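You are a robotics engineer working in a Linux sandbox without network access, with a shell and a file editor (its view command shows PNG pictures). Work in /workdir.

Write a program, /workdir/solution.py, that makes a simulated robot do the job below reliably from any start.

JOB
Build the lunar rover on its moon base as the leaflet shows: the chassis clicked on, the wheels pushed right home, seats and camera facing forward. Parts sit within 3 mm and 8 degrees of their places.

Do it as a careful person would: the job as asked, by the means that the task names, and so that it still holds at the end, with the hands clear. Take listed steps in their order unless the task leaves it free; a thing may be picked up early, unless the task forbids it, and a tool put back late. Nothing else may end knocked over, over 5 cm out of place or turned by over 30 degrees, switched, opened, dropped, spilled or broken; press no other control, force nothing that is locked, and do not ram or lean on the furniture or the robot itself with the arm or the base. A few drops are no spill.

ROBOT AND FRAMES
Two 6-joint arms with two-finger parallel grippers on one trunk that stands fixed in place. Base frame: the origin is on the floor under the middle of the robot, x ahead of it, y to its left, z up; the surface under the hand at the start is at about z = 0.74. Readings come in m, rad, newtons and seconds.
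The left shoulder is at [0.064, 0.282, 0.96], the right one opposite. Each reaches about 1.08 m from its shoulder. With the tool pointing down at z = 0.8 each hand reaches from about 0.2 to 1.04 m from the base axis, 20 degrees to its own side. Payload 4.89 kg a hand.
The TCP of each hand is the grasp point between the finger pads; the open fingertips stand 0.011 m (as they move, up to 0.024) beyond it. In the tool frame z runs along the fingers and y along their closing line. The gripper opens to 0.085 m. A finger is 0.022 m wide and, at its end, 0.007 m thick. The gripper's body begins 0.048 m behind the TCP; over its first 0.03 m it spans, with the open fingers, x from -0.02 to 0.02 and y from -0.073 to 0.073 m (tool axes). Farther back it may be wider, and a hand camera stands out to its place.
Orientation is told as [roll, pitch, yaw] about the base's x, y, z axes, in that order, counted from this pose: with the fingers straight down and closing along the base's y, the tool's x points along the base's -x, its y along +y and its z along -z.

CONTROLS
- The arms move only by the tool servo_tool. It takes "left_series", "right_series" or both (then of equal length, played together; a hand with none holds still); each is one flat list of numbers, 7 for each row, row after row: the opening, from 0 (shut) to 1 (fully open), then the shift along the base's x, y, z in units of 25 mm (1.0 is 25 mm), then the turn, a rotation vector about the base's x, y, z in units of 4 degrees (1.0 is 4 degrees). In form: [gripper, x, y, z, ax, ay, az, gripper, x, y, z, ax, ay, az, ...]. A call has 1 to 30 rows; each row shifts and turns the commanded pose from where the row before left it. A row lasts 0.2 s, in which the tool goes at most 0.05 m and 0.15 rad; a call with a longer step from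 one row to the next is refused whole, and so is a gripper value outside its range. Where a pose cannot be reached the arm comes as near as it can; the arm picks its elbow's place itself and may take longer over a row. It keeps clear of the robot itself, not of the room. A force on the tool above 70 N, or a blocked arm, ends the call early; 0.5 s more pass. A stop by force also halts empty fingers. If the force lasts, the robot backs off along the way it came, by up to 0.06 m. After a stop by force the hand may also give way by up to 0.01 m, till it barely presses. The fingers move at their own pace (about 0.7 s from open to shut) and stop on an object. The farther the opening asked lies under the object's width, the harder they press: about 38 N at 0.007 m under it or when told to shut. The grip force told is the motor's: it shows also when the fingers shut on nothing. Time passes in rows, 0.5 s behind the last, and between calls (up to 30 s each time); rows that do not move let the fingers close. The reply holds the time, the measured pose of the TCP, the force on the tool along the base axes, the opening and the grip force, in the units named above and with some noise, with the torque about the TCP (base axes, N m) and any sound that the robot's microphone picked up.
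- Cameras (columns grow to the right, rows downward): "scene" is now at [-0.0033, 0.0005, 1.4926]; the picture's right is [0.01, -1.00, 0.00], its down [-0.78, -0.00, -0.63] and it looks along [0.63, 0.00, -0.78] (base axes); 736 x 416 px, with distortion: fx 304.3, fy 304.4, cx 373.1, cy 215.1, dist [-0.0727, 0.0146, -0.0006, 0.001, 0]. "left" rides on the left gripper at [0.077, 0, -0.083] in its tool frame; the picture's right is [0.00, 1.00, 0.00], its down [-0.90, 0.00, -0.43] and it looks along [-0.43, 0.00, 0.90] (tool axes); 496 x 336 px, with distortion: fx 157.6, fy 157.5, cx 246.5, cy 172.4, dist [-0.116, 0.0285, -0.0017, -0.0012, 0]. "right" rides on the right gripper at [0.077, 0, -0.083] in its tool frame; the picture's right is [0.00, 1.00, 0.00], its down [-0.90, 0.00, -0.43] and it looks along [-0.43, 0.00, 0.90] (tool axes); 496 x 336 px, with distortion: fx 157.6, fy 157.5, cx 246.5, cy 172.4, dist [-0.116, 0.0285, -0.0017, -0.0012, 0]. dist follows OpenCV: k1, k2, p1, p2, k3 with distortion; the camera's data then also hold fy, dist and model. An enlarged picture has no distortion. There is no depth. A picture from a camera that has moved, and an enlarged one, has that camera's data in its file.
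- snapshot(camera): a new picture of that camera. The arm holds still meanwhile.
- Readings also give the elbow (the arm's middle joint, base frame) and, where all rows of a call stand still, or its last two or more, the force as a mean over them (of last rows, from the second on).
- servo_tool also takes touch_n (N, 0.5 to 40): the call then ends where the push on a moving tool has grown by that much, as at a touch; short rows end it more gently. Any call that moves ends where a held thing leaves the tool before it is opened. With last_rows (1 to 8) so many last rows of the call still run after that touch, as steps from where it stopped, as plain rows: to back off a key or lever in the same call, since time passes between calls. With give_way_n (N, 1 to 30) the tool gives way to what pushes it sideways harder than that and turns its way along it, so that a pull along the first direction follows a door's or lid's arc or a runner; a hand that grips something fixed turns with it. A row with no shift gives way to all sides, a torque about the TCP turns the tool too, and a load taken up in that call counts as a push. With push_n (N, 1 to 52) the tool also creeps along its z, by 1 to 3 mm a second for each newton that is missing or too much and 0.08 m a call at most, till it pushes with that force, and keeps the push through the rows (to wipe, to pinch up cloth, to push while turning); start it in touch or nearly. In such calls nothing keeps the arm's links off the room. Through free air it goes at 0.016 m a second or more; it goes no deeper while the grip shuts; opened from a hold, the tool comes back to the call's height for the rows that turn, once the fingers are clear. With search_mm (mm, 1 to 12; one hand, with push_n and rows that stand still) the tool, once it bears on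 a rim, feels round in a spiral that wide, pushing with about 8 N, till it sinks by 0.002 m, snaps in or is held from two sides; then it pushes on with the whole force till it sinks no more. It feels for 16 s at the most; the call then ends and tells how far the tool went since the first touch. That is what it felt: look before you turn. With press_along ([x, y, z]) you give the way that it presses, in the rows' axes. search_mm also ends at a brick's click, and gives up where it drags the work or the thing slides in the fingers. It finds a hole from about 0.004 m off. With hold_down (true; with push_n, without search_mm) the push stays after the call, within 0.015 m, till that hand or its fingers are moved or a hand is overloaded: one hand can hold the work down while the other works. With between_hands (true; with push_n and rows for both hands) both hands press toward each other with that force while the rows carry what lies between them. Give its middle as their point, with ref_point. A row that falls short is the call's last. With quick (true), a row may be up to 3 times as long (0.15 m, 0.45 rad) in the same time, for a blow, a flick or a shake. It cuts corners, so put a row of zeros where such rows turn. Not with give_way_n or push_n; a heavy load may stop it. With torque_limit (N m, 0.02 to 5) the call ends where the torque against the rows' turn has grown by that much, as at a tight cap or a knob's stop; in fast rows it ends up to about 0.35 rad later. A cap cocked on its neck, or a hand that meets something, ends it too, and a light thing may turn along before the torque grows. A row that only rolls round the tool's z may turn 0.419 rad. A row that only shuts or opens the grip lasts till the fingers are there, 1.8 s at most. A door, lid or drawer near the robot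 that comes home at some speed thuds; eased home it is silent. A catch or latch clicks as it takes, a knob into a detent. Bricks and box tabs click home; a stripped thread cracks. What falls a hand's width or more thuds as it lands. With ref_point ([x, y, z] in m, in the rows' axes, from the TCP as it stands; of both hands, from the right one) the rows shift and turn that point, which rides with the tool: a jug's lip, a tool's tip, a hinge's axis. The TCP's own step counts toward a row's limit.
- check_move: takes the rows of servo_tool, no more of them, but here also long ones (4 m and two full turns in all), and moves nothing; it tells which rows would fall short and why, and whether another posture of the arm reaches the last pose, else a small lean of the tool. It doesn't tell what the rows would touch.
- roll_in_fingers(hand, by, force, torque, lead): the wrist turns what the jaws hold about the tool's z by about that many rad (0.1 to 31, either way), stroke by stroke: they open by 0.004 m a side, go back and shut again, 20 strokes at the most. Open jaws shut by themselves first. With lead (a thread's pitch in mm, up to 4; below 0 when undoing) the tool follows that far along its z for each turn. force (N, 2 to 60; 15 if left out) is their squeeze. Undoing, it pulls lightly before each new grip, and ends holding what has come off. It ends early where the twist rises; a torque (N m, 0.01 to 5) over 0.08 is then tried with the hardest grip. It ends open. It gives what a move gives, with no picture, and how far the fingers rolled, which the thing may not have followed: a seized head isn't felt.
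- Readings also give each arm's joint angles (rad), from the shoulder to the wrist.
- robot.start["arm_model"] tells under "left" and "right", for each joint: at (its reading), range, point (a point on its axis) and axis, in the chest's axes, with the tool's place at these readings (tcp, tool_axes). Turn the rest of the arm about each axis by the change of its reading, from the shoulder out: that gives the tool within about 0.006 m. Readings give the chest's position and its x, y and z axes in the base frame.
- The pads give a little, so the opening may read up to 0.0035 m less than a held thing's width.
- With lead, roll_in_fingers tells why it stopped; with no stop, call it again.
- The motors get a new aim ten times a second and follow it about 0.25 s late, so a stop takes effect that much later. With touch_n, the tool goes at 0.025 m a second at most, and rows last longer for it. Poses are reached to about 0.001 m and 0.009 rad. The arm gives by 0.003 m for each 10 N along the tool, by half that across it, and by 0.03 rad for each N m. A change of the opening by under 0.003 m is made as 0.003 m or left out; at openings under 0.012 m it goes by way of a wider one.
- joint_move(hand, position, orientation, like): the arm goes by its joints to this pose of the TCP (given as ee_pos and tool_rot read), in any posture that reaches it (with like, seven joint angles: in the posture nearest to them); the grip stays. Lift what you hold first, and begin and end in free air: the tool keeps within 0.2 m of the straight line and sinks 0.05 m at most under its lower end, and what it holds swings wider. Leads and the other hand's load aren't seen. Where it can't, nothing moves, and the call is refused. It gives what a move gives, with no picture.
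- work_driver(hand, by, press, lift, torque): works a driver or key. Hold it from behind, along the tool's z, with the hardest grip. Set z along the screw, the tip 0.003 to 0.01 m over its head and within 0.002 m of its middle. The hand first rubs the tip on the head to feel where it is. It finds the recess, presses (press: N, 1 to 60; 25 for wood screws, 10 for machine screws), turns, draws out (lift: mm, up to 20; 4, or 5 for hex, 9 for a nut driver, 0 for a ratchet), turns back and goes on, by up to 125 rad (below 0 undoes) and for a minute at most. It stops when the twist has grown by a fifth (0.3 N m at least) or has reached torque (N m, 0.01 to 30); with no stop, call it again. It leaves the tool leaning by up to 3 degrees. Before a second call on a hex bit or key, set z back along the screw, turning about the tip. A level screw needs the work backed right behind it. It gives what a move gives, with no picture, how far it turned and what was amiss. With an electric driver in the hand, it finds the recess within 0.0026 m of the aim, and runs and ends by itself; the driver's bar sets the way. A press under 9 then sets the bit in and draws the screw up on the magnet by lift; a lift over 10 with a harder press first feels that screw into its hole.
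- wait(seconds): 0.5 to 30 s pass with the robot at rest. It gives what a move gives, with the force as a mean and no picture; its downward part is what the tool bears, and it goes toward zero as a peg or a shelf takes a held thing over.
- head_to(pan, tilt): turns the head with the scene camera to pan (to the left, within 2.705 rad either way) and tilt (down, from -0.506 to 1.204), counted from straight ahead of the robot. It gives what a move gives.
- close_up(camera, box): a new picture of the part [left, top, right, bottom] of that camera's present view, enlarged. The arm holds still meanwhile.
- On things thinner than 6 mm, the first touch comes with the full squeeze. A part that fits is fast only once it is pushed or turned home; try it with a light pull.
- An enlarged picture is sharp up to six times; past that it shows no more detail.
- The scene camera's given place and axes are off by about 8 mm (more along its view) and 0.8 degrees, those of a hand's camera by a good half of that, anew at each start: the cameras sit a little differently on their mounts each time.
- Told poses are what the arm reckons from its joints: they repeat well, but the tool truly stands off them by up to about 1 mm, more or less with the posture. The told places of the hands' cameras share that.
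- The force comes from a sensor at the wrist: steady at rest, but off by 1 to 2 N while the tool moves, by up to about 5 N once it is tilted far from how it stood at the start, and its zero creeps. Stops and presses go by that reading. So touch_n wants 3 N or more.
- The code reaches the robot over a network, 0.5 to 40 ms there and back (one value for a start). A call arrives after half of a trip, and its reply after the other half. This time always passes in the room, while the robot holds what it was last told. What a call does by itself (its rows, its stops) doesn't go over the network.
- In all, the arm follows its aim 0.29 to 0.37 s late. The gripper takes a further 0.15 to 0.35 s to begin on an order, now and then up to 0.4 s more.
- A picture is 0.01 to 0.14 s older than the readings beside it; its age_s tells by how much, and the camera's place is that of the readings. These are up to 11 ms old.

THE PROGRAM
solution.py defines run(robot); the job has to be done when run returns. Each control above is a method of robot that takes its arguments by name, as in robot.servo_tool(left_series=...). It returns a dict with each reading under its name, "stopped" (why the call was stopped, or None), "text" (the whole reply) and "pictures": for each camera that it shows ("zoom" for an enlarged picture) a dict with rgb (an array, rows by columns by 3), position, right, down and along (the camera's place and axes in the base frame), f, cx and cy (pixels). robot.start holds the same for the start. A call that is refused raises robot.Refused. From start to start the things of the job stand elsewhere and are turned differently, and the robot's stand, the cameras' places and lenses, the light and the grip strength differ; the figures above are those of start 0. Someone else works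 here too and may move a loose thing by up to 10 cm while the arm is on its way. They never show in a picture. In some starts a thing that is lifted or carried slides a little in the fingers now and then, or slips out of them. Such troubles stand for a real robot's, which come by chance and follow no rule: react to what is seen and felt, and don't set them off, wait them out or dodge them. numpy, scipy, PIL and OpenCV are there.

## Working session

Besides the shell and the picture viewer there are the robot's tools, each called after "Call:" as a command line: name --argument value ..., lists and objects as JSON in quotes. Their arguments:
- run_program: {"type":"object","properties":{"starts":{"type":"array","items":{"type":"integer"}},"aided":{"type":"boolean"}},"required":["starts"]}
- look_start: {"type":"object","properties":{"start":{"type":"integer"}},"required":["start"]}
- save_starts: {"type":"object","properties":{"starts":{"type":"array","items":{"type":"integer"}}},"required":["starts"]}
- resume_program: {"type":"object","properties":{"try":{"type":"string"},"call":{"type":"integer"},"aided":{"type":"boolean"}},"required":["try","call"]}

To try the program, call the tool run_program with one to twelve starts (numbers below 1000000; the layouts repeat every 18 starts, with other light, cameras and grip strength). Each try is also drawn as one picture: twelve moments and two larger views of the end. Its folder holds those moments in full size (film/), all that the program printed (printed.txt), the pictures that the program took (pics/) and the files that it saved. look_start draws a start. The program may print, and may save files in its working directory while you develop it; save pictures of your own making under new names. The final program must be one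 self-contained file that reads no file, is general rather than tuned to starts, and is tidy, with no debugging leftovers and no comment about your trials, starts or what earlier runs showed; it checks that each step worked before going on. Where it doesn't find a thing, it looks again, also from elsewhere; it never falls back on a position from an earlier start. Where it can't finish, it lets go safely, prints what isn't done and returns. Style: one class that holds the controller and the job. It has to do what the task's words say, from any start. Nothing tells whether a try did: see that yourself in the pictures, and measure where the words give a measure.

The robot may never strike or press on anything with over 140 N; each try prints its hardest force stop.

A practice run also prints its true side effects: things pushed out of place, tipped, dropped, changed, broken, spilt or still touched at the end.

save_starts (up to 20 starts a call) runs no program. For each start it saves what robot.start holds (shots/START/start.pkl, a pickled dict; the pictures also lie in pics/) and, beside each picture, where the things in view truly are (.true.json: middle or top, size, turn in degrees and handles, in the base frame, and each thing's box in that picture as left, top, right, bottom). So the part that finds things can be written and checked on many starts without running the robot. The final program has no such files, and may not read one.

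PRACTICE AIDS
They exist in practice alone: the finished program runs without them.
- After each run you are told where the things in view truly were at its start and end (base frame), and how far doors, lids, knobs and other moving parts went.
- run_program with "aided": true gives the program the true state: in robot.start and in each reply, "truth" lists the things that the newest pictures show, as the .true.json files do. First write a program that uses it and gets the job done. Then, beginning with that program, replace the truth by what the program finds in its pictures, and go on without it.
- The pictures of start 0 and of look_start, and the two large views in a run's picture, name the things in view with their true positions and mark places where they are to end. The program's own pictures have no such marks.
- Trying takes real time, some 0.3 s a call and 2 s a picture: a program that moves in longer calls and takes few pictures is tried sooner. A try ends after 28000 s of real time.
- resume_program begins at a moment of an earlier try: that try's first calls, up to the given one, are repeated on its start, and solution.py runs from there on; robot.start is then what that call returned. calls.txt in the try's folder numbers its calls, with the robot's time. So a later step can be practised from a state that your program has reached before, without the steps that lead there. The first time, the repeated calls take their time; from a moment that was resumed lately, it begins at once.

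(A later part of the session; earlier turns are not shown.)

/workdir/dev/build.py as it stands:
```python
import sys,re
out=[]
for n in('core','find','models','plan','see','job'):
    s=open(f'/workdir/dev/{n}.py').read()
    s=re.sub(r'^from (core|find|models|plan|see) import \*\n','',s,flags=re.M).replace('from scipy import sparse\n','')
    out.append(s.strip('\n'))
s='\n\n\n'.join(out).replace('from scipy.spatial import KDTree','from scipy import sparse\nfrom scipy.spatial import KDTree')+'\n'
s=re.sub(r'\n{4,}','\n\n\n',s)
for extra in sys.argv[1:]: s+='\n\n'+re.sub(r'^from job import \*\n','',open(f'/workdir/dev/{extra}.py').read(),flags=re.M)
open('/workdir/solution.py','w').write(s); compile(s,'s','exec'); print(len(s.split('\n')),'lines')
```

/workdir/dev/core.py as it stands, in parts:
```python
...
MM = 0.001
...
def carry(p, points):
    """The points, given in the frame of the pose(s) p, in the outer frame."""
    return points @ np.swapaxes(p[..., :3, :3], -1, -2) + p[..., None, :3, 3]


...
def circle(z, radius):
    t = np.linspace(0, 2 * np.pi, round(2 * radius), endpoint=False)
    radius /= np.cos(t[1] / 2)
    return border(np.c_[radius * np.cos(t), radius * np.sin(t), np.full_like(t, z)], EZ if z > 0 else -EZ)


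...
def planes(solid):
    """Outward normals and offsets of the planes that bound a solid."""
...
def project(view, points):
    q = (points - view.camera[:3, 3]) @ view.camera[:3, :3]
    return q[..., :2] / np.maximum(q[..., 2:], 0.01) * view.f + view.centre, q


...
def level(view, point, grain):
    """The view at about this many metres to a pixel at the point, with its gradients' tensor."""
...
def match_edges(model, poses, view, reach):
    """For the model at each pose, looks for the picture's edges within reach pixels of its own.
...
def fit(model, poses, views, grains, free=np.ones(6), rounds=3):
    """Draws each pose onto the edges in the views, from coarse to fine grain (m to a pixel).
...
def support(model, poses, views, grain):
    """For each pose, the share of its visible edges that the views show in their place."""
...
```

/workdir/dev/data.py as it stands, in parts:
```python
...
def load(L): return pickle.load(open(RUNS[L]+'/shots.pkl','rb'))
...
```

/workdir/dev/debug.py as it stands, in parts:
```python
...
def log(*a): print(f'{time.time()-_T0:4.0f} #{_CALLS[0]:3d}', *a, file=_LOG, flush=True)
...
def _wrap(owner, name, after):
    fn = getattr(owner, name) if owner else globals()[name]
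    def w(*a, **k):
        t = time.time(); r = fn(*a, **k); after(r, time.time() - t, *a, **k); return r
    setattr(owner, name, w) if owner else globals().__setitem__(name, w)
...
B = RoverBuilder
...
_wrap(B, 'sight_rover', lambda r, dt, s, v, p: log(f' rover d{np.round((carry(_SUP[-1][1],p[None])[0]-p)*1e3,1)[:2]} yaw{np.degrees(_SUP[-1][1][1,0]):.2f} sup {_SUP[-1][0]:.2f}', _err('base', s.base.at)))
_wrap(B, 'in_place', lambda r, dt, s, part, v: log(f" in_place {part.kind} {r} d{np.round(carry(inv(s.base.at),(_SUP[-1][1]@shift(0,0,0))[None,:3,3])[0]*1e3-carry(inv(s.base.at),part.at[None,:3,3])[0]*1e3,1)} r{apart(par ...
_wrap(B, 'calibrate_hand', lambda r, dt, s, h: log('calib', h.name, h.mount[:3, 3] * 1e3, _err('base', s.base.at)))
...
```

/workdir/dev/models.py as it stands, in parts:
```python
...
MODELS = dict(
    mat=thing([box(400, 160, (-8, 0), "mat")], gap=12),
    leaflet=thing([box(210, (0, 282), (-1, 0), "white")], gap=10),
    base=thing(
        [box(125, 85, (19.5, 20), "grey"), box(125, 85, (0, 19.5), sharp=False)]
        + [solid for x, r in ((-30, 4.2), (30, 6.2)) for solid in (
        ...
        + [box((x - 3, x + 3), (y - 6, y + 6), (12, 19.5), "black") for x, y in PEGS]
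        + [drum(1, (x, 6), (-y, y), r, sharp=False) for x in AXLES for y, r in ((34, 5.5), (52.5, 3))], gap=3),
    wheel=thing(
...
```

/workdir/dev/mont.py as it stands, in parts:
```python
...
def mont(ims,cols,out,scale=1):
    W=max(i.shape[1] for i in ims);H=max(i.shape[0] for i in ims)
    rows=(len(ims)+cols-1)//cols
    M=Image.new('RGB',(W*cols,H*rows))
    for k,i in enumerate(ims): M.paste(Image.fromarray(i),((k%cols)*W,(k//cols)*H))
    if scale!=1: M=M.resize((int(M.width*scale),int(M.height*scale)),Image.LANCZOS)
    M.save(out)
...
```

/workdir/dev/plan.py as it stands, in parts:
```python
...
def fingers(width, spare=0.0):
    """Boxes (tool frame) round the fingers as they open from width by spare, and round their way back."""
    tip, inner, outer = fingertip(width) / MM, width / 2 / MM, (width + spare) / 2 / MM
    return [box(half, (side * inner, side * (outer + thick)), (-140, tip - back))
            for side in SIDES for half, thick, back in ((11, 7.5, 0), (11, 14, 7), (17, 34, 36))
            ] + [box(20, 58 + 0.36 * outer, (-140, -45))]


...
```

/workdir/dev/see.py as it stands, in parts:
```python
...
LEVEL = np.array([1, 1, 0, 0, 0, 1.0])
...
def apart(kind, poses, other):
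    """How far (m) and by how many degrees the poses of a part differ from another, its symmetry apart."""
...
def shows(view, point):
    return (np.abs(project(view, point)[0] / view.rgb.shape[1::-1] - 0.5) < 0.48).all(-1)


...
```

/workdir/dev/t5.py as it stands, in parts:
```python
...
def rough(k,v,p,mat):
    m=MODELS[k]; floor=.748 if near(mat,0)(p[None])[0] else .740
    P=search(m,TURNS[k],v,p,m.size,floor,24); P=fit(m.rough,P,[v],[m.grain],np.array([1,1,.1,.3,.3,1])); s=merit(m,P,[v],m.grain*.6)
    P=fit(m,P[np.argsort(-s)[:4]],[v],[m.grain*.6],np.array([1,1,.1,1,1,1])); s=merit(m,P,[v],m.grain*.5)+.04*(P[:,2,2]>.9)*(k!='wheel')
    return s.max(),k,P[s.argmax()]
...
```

View /workdir/runs/017_start0/film.png

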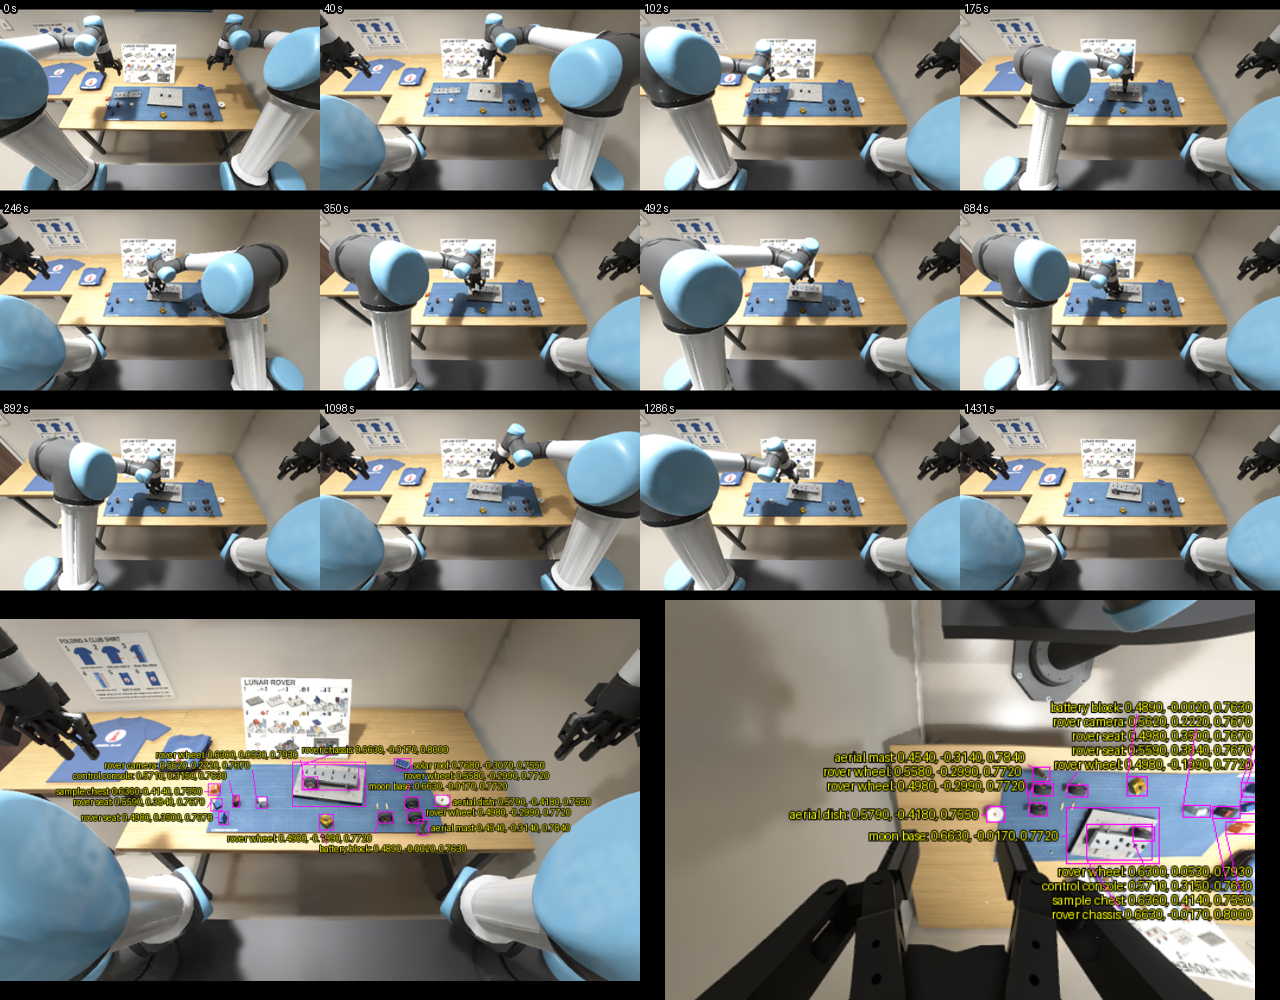

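```bash
cd /workdir/dev; cat viz.py mont.py; grep -n "60.7\|64.8\|-61\|64" geo.py geo2.py xlib.py | head -20; grep -ln "60.7\|-61" ../runs/*/solution.py | head -20; python -c "
import pickle
V=pickle.load(open('../runs/017_start0/views.pkl','rb'))
print([(v['call'],v['load']) for v in V[:45]]); print(V[20]['truth'])"
```

```text
import numpy as np,cv2
from mont import mont
def draw(C,view,items,scale=1,crop=None):
    im=cv2.resize(np.ascontiguousarray(view.rgb),None,fx=scale,fy=scale,interpolation=cv2.INTER_CUBIC)
    for model,T in items:
        f=C.match_edges(model,T[None],C.level(view,T[:3,3],0),2.5)
        for uv,w,s,m in zip(f.uv[0],f.weight[0],f.sure[0],f.miss[0]):
            if w>0:
                p=((uv+0.5)*scale-0.5)*16
                cv2.circle(im,(int(p[0]),int(p[1])),14,(0,255,0) if s>0.4 and abs(m)<1.5 else (255,0,255),-1,cv2.LINE_AA,4)
    if crop:
        c=C.project(view,C.carry(T,model.middle[None])[0])[0]*scale
        im=cv2.getRectSubPix(im,(crop,crop),(float(c[0]),float(c[1])))
    return im
import sys,pickle,numpy as np
from PIL import Image
def mont(ims,cols,out,scale=1):
    W=max(i.shape[1] for i in ims);H=max(i.shape[0] for i in ims)
    rows=(len(ims)+cols-1)//cols
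    M=Image.new('RGB',(W*cols,H*rows))
    for k,i in enumerate(ims): M.paste(Image.fromarray(i),((k%cols)*W,(k//cols)*H))
    if scale!=1: M=M.resize((int(M.width*scale),int(M.height*scale)),Image.LANCZOS)
    M.save(out)
if __name__=='__main__':
    sh=pickle.load(open(sys.argv[1],'rb'))
    idx=eval(sys.argv[2]); mont([sh[i]['rgb'] for i in idx],int(sys.argv[3]),sys.argv[4],float(sys.argv[5]) if len(sys.argv)>5 else 1)
geo2.py:21:'chassis':(dict(x=100,y=28,H=12,px=3,py=6,ph=8,x1=-86,x2=-55,x3=-26,x4=9,sy=14.5,x5=52,x6=88,r=4,mh=12,a1=-60.4,a2=64.5,az=6,ar=3,ay=52.5,cy=34,cr=5),lambda p:shape([box((-p.x,p.x),(-p.y,p.y),(0,p.H),'g',.3)]+[peg(x,y,p.H,p) for x,y in[(p.x1,0),(p.x2,0),(p.x3,0),(p.x4,p.sy),(p.x4,-p.sy),(p.x5,0)]]+[drum(2,(p.x6,0),(p.H,p.H+p.mh),p.r,'g')]+[drum(1,(a,p.az),sorted((s*y0,s*y1)),r,'g') for a in(p.a1,p.a2) for s in(-1,1) for y0,y1,r in[(p.y,p.cy,p.cr),(p.cy,p.ay,p.ar)]]),[0,0,12],[]),
../runs/017_start0/solution.py
[(18, None), (20, None), (23, None), (25, None), (26, None), (30, None), (34, None), (36, None), (39, None), (40, None), (44, None), (47, None), (49, None), (52, None), (55, None), (58, None), (62, None), (65, None), (68, None), (76, 'chassis'), (79, 'chassis'), (84, None), (94, None), (96, None), (98, None), (102, None), (107, None), (114, 'wheel'), (117, 'wheel'), (124, None), (142, None), (144, None), (147, None), (150, None), (152, None), (155, None), (163, 'wheel'), (166, 'wheel'), (176, None), (193, None), (195, None), (199, None), (206, None), (208, None), (211, None)]
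[{'name': 'moon base', 'centre': [0.651, -0.018, 0.772], 'size': [0.25, 0.17, 0.048], 'yaw': -95.0, 'tilt': 0, 'foot_top_z': [0.748, 0.796]}, {'name': 'rover wheel', 'centre': [0.497, -0.198, 0.772], 'size': [0.048, 0.048, 0.018], 'yaw': -90.0, 'tilt': 90, 'foot_top_z': [0.747, 0.797]}, {'name': 'rover wheel', 'centre': [0.557, -0.198, 0.772], 'size': [0.048, 0.048, 0.018], 'yaw': -90.0, 'tilt': 90, 'foot_top_z': [0.747, 0.797]}, {'name': 'rover wheel', 'centre': [0.497, -0.298, 0.772], 'size': [0.048, 0.048, 0.018], 'yaw': -90.0, 'tilt': 90, 'foot_top_z': [0.747, 0.797]}, {'name': 'rover wheel', 'centre': [0.557, -0.298, 0.772], 'size': [0.048, 0.048, 0.018], 'yaw': -90.0, 'tilt': 90, 'foot_top_z': [0.747, 0.797]}, {'name': 'rover seat', 'centre': [0.558, 0.384, 0.767], 'size': [0.024, 0.025, 0.039], 'yaw': 127.0, 'tilt': 0, 'foot_top_z': [0.748, 0.787]}, {'name': 'rover seat', 'centre': [0.497, 0.35, 0.767], 'size': [0.024, 0.025, 0.039], 'yaw': -95.0, 'tilt': 0, 'foot_top_z': [0.748, 0.787]}, {'name': 'control console', 'centre': [0.57, 0.315, 0.763], 'size': [0.022, 0.03, 0.03], 'yaw': -88.0, 'tilt': 0, 'foot_top_z': [0.748, 0.778]}, {'name': 'sample chest', 'centre': [0.635, 0.414, 0.755], 'size': [0.026, 0.036, 0.02], 'yaw': -170.0, 'tilt': 15, 'foot_top_z': [0.74, 0.769]}, {'name': 'rover camera', 'centre': [0.561, 0.223, 0.767], 'size': [0.033, 0.02, 0.038], 'yaw': -78.0, 'tilt': 0, 'foot_top_z': [0.748, 0.786]}, {'name': 'battery block', 'centre': [0.488, -0.002, 0.763], 'size': [0.032, 0.038, 0.03], 'yaw': -49.0, 'tilt': 0, 'foot_top_z': [0.748, 0.778]}, {'name': 'solar roof', 'centre': [0.767, -0.307, 0.755], 'size': [0.04, 0.056, 0.014], 'yaw': -28.0, 'tilt': 0, 'foot_top_z': [0.748, 0.762]}, {'name': 'aerial mast', 'centre': [0.453, -0.314, 0.784], 'size': [0.02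, 0.02, 0.072], 'yaw': 7.0, 'tilt': 0, 'foot_top_z': [0.748, 0.82]}, {'name': 'aerial dish', 'centre': [0.579, -0.418, 0.755], 'size': [0.048, 0.048, 0.031], 'yaw': -30.0, 'tilt': 0, 'foot_top_z': [0.74, 0.771]}, {'name': 'rover chassis', 'centre': [0.651, -0.017, 0.811], 'size': [0.2, 0.105, 0.024], 'yaw': -95.0, 'tilt': 0, 'foot_top_z': [0.798, 0.824]}, {'name': 'rover board', 'centre': [0.612, 0.0, 0.748], 'size': [0.8, 0.32, 0.016], 'yaw': -90.0, 'tilt': 0, 'foot_top_z': [0.74, 0.756]}]
```

```bash
cd /workdir/dev; cat > rv.py <<'EOF'
"""helpers to replay recorded hand views"""
from job import *
import pickle,glob
from mont import mont
def load(run):
    d=glob.glob(f'/workdir/runs/{run}*')[0]
    return pickle.load(open(d+'/views.pkl','rb'))
def view(v):
    w=Record(rgb=v['rgb'],f=v['f'],centre=v['centre'],told=v['told'],camera=v['camera'],levels={},screens=[])
    w.hand=[(Record(hulls=[planes(s) for s in fingers(v['opening'])],solids=[]),v['tool'])]
    w.screens=list(w.hand)
    return w
def overlay(v,items=None,scale=2,extra=()):
    w=view(v)
    im=cv2.resize(np.ascontiguousarray(w.rgb),None,fx=scale,fy=scale,interpolation=cv2.INTER_CUBIC)
    if items is None:
        items=[(MODELS[k],at) for k,at,_ in v['things'] if k not in('mat','leaflet')]
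        if v['load']: items.append((MODELS[v['load']],v['tool']@v['held']))
    for i,(model,T) in enumerate(items):
        if not shows(w,carry(T,model.rough.points)).any(): continue
        w.screens=w.hand+[x for j,x in enumerate(items) if j!=i and shows(w,carry(x[1],x[0].rough.points)).any()]
        f=match_edges(model,T[None],level(w,T[:3,3],0),2.5)
        for uv,wt,s,m in zip(f.uv[0],f.weight[0],f.sure[0],f.miss[0]):
            if wt>0:
                p=((uv+0.5)*scale-0.5)*16
                cv2.circle(im,(int(p[0]),int(p[1])),16,(0,255,0) if s>0.4 and abs(m)<1.5 else (255,0,255),-1,cv2.LINE_AA,4)
    cv2.putText(im,str(v['call']),(5,20),0,0.7,(255,255,0),2)
    return im
if __name__=='__main__':
    import sys
    V={v['call']:v for v in load(sys.argv[1])}
    calls=[int(c) for c in sys.argv[2].split(',')]
    sc=float(sys.argv[3]) if len(sys.argv)>3 else 1.5
    mont([overlay(V[c],scale=sc) for c in calls],2 if sc>1 else 3,'/tmp/o.png')
EOF
python rv.py 017 117,124,142,144,147,44
```

```text
(no output)
```

View /tmp/o.png

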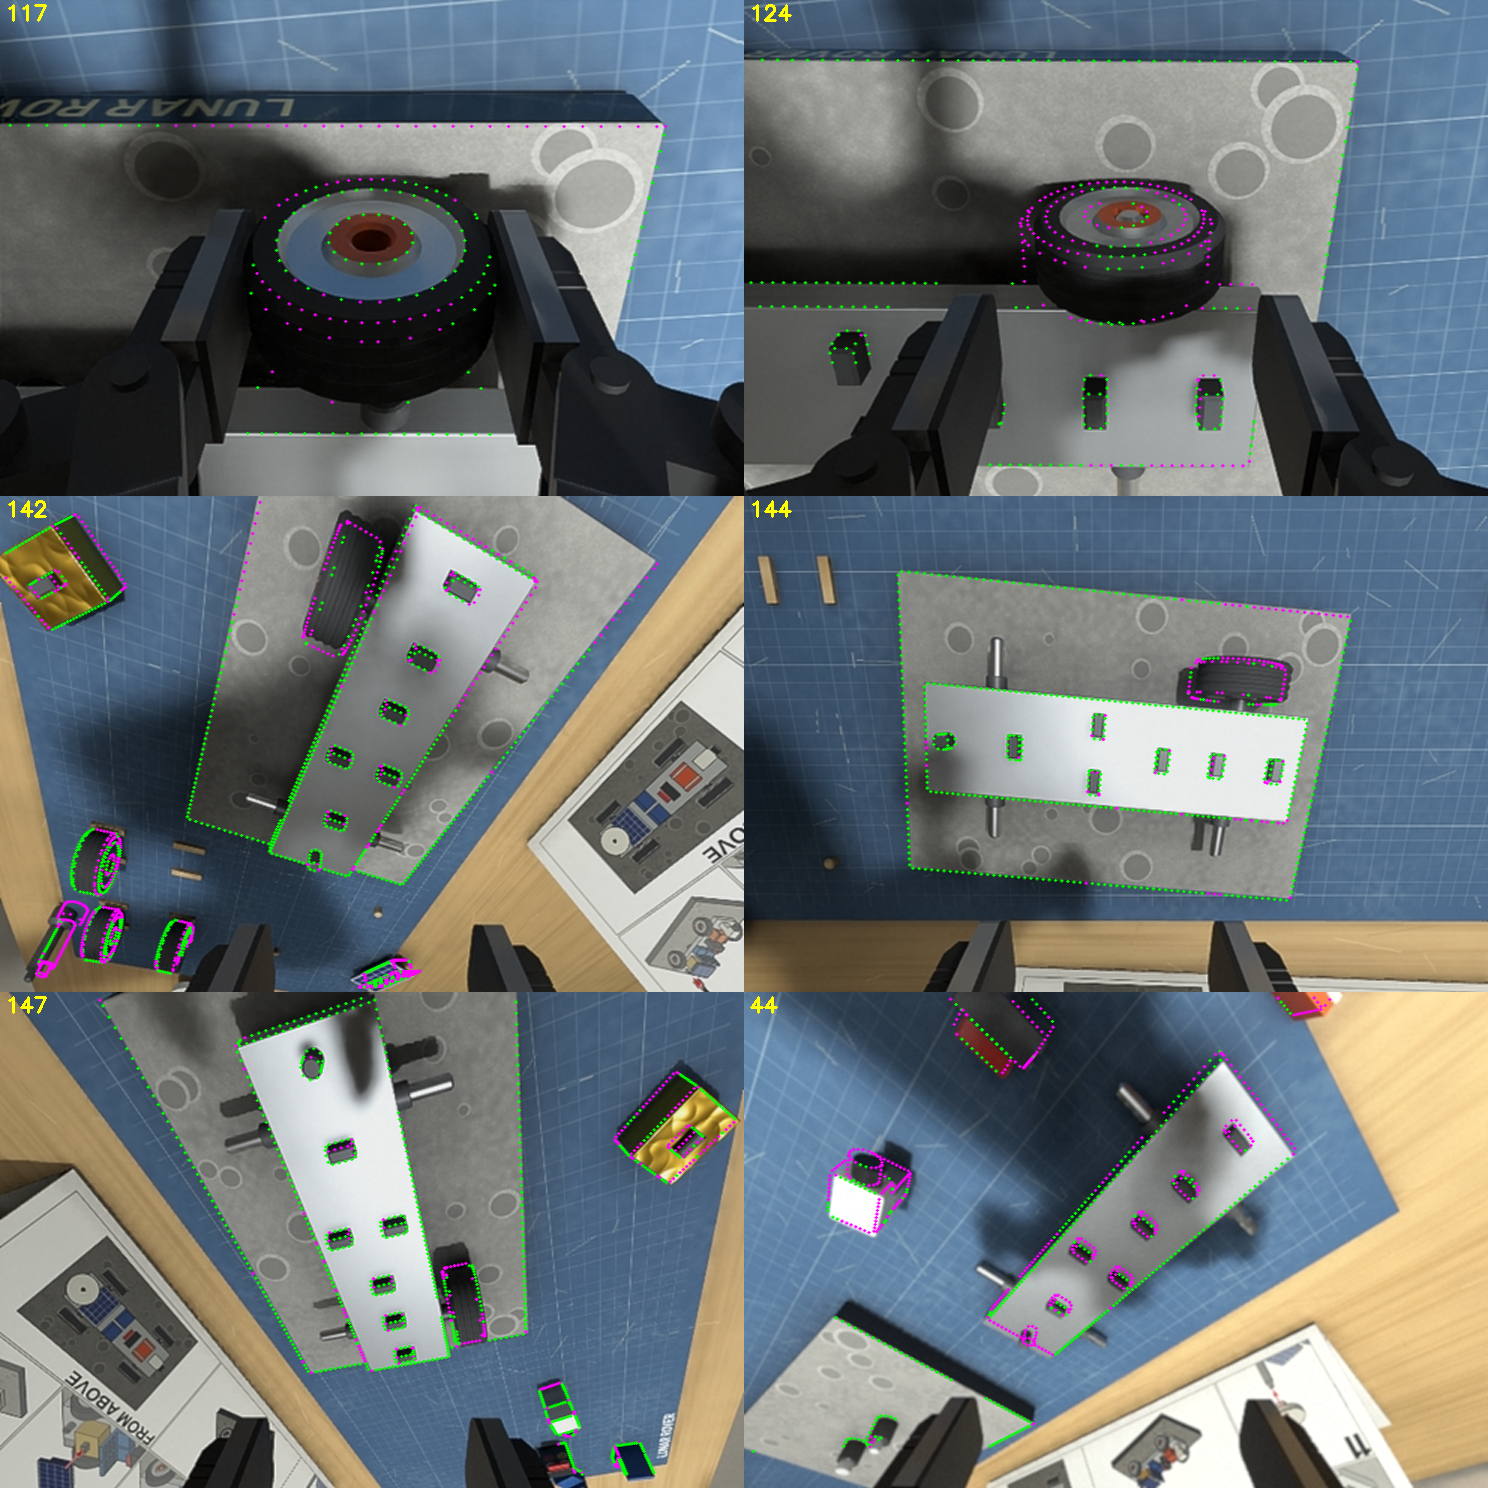

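```bash
cd /workdir/dev; cat data.py; sed -n 1,40p t7.py; cat > t11.py <<'EOF'
from rv import *
V={v['call']:v for v in load('017')}
def rect(w,T,z,xr,yr,res=0.1):
    xs=np.arange(*xr,res); ys=np.arange(*yr,res)
    P=np.stack([*np.meshgrid(xs,ys),np.full((len(ys),len(xs)),z)],-1)*MM
    uv=project(w,carry(T,P.reshape(-1,3)))[0].reshape(len(ys),len(xs),2).astype(np.float32)
    im=cv2.remap(w.rgb,uv,None,cv2.INTER_CUBIC)
    for x in range(int(xr[0]),int(xr[1])):
        if x%2==0: cv2.line(im,(int((x-xr[0])/res),0),(int((x-xr[0])/res),14 if x%10 else 30),(255,255,0),1)
    for y in range(int(yr[0]),int(yr[1])):
        if y%2==0: cv2.line(im,(0,int((y-yr[0])/res)),(14 if y%10 else 30,int((y-yr[0])/res)),(255,255,0),1)
    return im
ims=[]
for c in (144,195):
    v=V[c]; w=view(v); T=[at for k,at,_ in v['things'] if k=='chassis'][0]
    T=fit(MODELS['chassis'],T,[w],[MM,0.4*MM],LEVEL)[0]
    for xr in ((-80,-50),(50,80)):
        for yr in ((-60,-24),(24,60)): ims.append(rect(w,T,6,xr,yr))
mont(ims,4,'/tmp/o.png')
EOF
python t11.py
```

```text
import pickle,glob,numpy as np
np.set_printoptions(precision=2,suppress=True,linewidth=190)
RUNS=sorted([d for p in('013','014','015') for d in glob.glob(f'/workdir/runs/{p}_start*')],key=lambda d:int(d.split('start')[-1])%18)
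def load(L): return pickle.load(open(RUNS[L]+'/shots.pkl','rb'))
NAME={'base':'base','wheel':'wheel','seat':'seat','console':'console','chest':'chest','camera':'camera','block':'battery','roof':'roof','mast':'mast','dish':'dish','chassis':'chassis','leaflet':'leaflet','board':'mat','t-shirt':'shirt'}
def kind(t): return NAME.get(t['name'].split()[-1],t['name'])
from t2 import *
M=pickle.load(open('/tmp/mounts.pkl','rb'))
def floor(mat,p,margin=0): return np.where(near(mat,margin)(p.reshape(-1,3)),.748,.740).reshape(p.shape[:-1])
def unrest(m,P,mat):
    p=carry(P,m.rough.points)
    sunk=(floor(mat,p,-.003)-p[...,2]).max(1); afloat=(p[...,2]-floor(mat,p,.003)).min(1)
    return np.clip(np.maximum(sunk,afloat)/MM-1.5,0,4)*.03
def apart(k,A,B):
    if k=='wheel': return 90-abs(90-angle(A[...,:3,2],B[:3,2]))
    z=angle(A[...,:3,2],B[:3,2])
    if k in('mast','dish'): return z
    x=angle(A[...,:3,0],B[:3,0])
    return np.maximum(z,np.minimum(x,180-x) if k in('chest','battery','roof') else x)
def locate(k,V,p,mat):
    m=MODELS[k]; fl=float(floor(mat,p,0))
    P=np.concatenate([search(m,TURNS[k],v,p,.02,fl-.002,40) for v in V])
    P=fit(m.rough,P,V,[1.6*m.grain,m.grain]); s=merit(m,P,V,m.grain*.7)
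    def best(P,s,n):
        out=[]
        for i in np.argsort(-s):
            if all(apart(k,P[i],P[j])>10 or np.linalg.norm((P[i]-P[j])[:3,3])>.002 for j in out): out.append(i)
            if len(out)==n: break
        return P[out],s[out]
    P,s=best(P,s,10)
    P=fit(m,P,V,[m.grain*.7,.0005]); s=merit(m,P,V,.0005)-unrest(m,P,mat)
    P,s=best(P,s,10); other=s[apart(k,P,P[0])>30]
    return P[0],s[0],s[0]-other.max(initial=0)
if __name__=='__main__':
  out={}
  for L in map(int,sys.argv[1:]):
    sh=load(L); tr=sh[0]['truth']; mat,found=pickle.load(open(f'/tmp/found{L}.pkl','rb')); line=f'{L} '; t0=time.time()
    for i,t in enumerate(tr):
        k=kind(t); S=[s for s in sh if s['tag'].endswith(f':{i}')]
        if not S or not any(u['name']==t['name'] and np.linalg.norm(np.subtract(u['centre'],t['centre']))<.003 for u in S[1]['truth']): continue
        V=[as_view(s,M[L,s['cam']]) for s in S[:2]]; m=MODELS[k]
        c=min([carry(P,m.middle[None])[0] for n,P in found if n==k],key=lambda c:np.linalg.norm(c-t['centre']))
        P,s,gap=locate(k,V,c,mat); out[L,i]=(k,P,s,gap)
        from col import MID
        d=(carry(P,np.array([MID[k]])*MM)[0]-t['centre'])*1e3; tilt=angle(P[:3,2],EZ)
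        e=apart(k,P,truepose(t)) if t['tilt']<1 or k=='wheel' else abs(tilt-t['tilt'])
```

View /tmp/o.png

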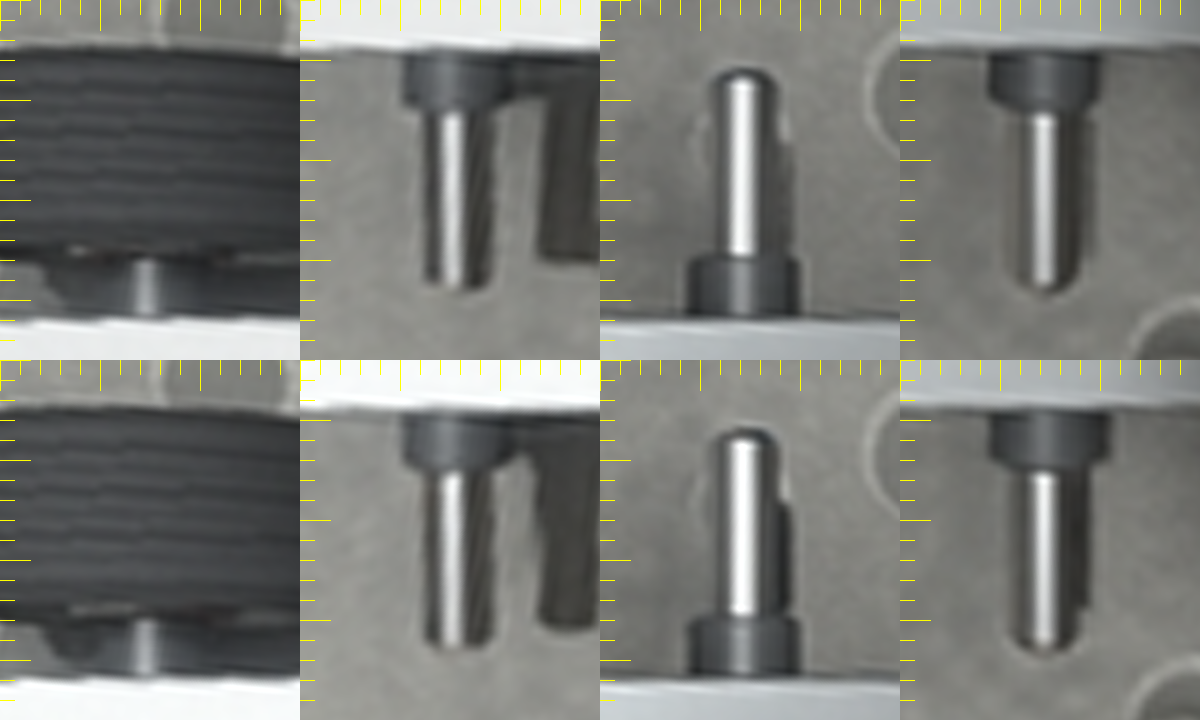

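```bash
cd /workdir/dev; sed -i 's/^AXLES = .*/AXLES = (-64.4, 64.4)/; s/((34, 5.5), (52.5, 3))/((34, 5.5), (52.5, 3.3))/' models.py
python - <<'EOF'
s=open('debug.py').read()
a=s.index("_wrap(B, 'in_place'"); b=s.index("\n",a)
s=s[:a]+'''_FIT = [None]
_wrap(None, 'fit', lambda r, dt, *a: _FIT.__setitem__(0, r[0]))
_wrap(B, 'in_place', lambda r, dt, s, part, v: log(f" in_place {part.kind} {r} d{np.round(s.base.at[:3,:3].T@(_FIT[0]-part.at)[:3,3]*1e3,1)} r{apart(part.kind,_FIT[0],part.at)[1]:.1f} sup {support(part.model,_FIT[0],v,0.5*MM)[0]:.2f}"))
B.MOST_SETBACKS = 5'''+s[b:]
open('debug.py','w').write(s)
EOF
python build.py debug
```

```text
1623 lines
```

Call:
run_program --starts '[0,1,3]' --aided true

```text
start 0: the program ran to its end; ended at 902 s after 471 calls; force stops 0; side effects: none; picture: runs/018_start0/film.png
truly, at the start (base frame, m): moon base middle [0.651, -0.018, 0.772], turned -95.0 degrees; rover wheel middle [0.497, -0.198, 0.772], turned -90.0 degrees; rover wheel middle [0.557, -0.198, 0.772], turned -90.0 degrees; rover wheel middle [0.497, -0.298, 0.772], turned -90.0 degrees; rover wheel middle [0.557, -0.298, 0.772], turned -90.0 degrees; rover seat middle [0.558, 0.384, 0.767], turned 127.0 degrees; rover seat middle [0.497, 0.35, 0.767], turned -95.0 degrees; control console middle [0.57, 0.315, 0.763], turned -88.0 degrees; sample chest middle [0.635, 0.414, 0.755], turned -170.0 degrees; rover camera middle [0.561, 0.223, 0.767], turned -78.0 degrees; battery block middle [0.488, -0.002, 0.763], turned -49.0 degrees; solar roof middle [0.767, -0.307, 0.755], turned -28.0 degrees; aerial mast middle [0.453, -0.314, 0.784], turned 7.0 degrees; aerial dish middle [0.579, -0.418, 0.755], turned -30.0 degrees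; rover chassis middle [0.672, 0.27, 0.76], turned -87.0 degrees; rover leaflet middle [0.915, 0.114, 0.873], turned -92.0 degrees
truly, at the end (base frame, m): moon base middle [0.645, -0.023, 0.772], turned -94.0 degrees; rover wheel middle [0.692, 0.038, 0.793], turned -94.0 degrees; rover wheel middle [0.606, 0.044, 0.793], turned -94.0 degrees; rover wheel middle [0.684, -0.09, 0.793], turned -94.0 degrees; rover wheel middle [0.597, -0.084, 0.793], turned -94.0 degrees; rover seat middle [0.658, -0.033, 0.819], turned -94.0 degrees; rover seat middle [0.63, -0.031, 0.819], turned -94.0 degrees; control console middle [0.647, 0.011, 0.809], turned -94.0 degrees; sample chest middle [0.635, 0.414, 0.755], turned -171.0 degrees; rover camera middle [0.561, 0.223, 0.767], turned -78.0 degrees; battery block middle [0.488, -0.002, 0.763], turned -49.0 degrees; solar roof middle [0.767, -0.307, 0.755], turned -28.0 degrees; aerial mast middle [0.453, -0.314, 0.784], turned 7.0 degrees; aerial dish middle [0.579, -0.418, 0.755], turned -30.0 degrees; rover chassis middle [0.645, -0.023, 0.8], turned -94.0 degrees; rover board middle [0.612, 0.0, 0.748], turned -90.0 degrees
Setback: the wheel isn't where it was
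Setback: the console met something on its way to the rover
Setback: the left arm falls short of its aim
Setback: the console isn't where it was
Setback: the console isn't in its place
Not done: console, chest, camera, battery, roof, mast, dish

start 1: the program ran to its end; ended at 1101 s after 569 calls; force stops 0; side effects: none; picture: runs/018_start1/film.png
truly, at the start (base frame, m): moon base middle [0.672, -0.072, 0.772], turned 170.0 degrees; rover wheel middle [0.55, -0.307, 0.772], turned -90.0 degrees; rover wheel middle [0.61, -0.307, 0.772], turned -90.0 degrees; rover wheel middle [0.55, -0.407, 0.772], turned -90.0 degrees; rover wheel middle [0.61, -0.407, 0.772], turned -90.0 degrees; rover seat middle [0.593, 0.236, 0.767], turned -10.0 degrees; rover seat middle [0.515, 0.285, 0.767], turned 31.0 degrees; control console middle [0.649, 0.136, 0.763], turned -4.0 degrees; sample chest middle [0.594, 0.291, 0.758], turned 121.0 degrees; rover camera middle [0.634, 0.088, 0.767], turned 106.0 degrees; battery block middle [0.58, 0.073, 0.763], turned -119.0 degrees; solar roof middle [0.691, -0.342, 0.755], turned 14.0 degrees; aerial mast middle [0.581, -0.211, 0.784], turned -143.0 degrees; aerial dish middle [0.822, -0.398, 0.763], turned 111.0 degrees; rover chassis middle [0.788, 0.205, 0.76], turned -10.0 degrees; rover board middle [0.665, -0.108, 0.748], turned -90.0 degrees
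truly, at the end (base frame, m): moon base middle [0.668, -0.072, 0.772], turned 166.0 degrees; rover wheel middle [0.72, -0.129, 0.793], turned -13.0 degrees; rover wheel middle [0.74, -0.045, 0.793], turned -13.0 degrees; rover wheel middle [0.595, -0.099, 0.793], turned -13.0 degrees; rover wheel middle [0.615, -0.015, 0.793], turned -13.0 degrees; rover seat middle [0.663, -0.056, 0.819], turned 167.0 degrees; rover seat middle [0.656, -0.084, 0.819], turned 167.0 degrees; control console middle [0.689, -0.077, 0.815], turned 169.0 degrees; sample chest middle [0.721, -0.085, 0.81], turned 167.0 degrees; rover camera middle [0.758, -0.093, 0.819], turned 167.0 degrees; battery block middle [0.617, -0.06, 0.815], turned 167.0 degrees; solar roof middle [0.617, -0.06, 0.829], turned -13.0 degrees; aerial mast middle [0.582, -0.052, 0.836], turned -180.0 degrees; aerial dish middle [0.582, -0.052, 0.877], turned 138.0 degrees; rover chassis middle [0.668, -0.072, 0.8], turned 167.0 degrees
Setback: the chest doesn't go home
The rover is built.

start 3: the program ran to its end; ended at 510 s after 258 calls; force stops 0; side effects: none; picture: runs/018_start3/film.png
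truly, at the start (base frame, m): moon base middle [0.669, 0.058, 0.772], turned -101.0 degrees; rover wheel middle [0.495, -0.154, 0.772], turned -90.0 degrees; rover wheel middle [0.555, -0.153, 0.772], turned -90.0 degrees; rover wheel middle [0.496, -0.254, 0.772], turned -90.0 degrees; rover wheel middle [0.556, -0.253, 0.772], turned -90.0 degrees; rover seat middle [0.63, 0.482, 0.752], turned -176.0 degrees; rover seat middle [0.463, 0.482, 0.752], turned -55.0 degrees; control console middle [0.576, 0.456, 0.76], turned -144.0 degrees; sample chest middle [0.532, 0.328, 0.758], turned -132.0 degrees; rover camera middle [0.546, 0.242, 0.767], turned -84.0 degrees; battery block middle [0.492, -0.056, 0.763], turned -107.0 degrees; solar roof middle [0.568, -0.326, 0.755], turned -106.0 degrees; aerial mast middle [0.728, -0.227, 0.784], turned -90.0 degrees; aerial dish middle [0.675, -0.353, 0.763], turned -169.0 degrees; rover chassis middle [0.667, 0.316, 0.76], turned -87.0 degrees; rover board middle [0.609, 0.046, 0.748], turned -90.0 degrees
truly, at the end (base frame, m): moon base middle [0.669, 0.058, 0.772], turned -101.0 degrees; rover wheel middle [0.495, -0.154, 0.772], turned -90.0 degrees; rover wheel middle [0.639, 0.129, 0.793], turned -101.0 degrees; rover wheel middle [0.496, -0.254, 0.772], turned -90.0 degrees; rover wheel middle [0.556, -0.253, 0.772], turned -90.0 degrees; rover seat middle [0.63, 0.482, 0.752], turned -176.0 degrees; rover seat middle [0.463, 0.482, 0.752], turned -55.0 degrees; control console middle [0.576, 0.456, 0.76], turned -144.0 degrees; sample chest middle [0.533, 0.328, 0.758], turned -132.0 degrees; rover camera middle [0.547, 0.242, 0.767], turned -84.0 degrees; battery block middle [0.492, -0.056, 0.763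], turned -107.0 degrees; solar roof middle [0.568, -0.326, 0.755], turned -106.0 degrees; aerial mast middle [0.728, -0.227, 0.784], turned -90.0 degrees; aerial dish middle [0.675, -0.353, 0.763], turned -169.0 degrees; rover chassis middle [0.669, 0.058, 0.8], turned -101.0 degrees
Setback: the wheel isn't where it was
Setback: the wheel isn't where it was
Setback: the wheel isn't where it was
Setback: the wheel isn't where it was
Setback: the wheel isn't where it was
Not done: front right wheel, rear left wheel, rear right wheel, left seat, right seat, console, chest, camera, battery, roof, mast, dish
```

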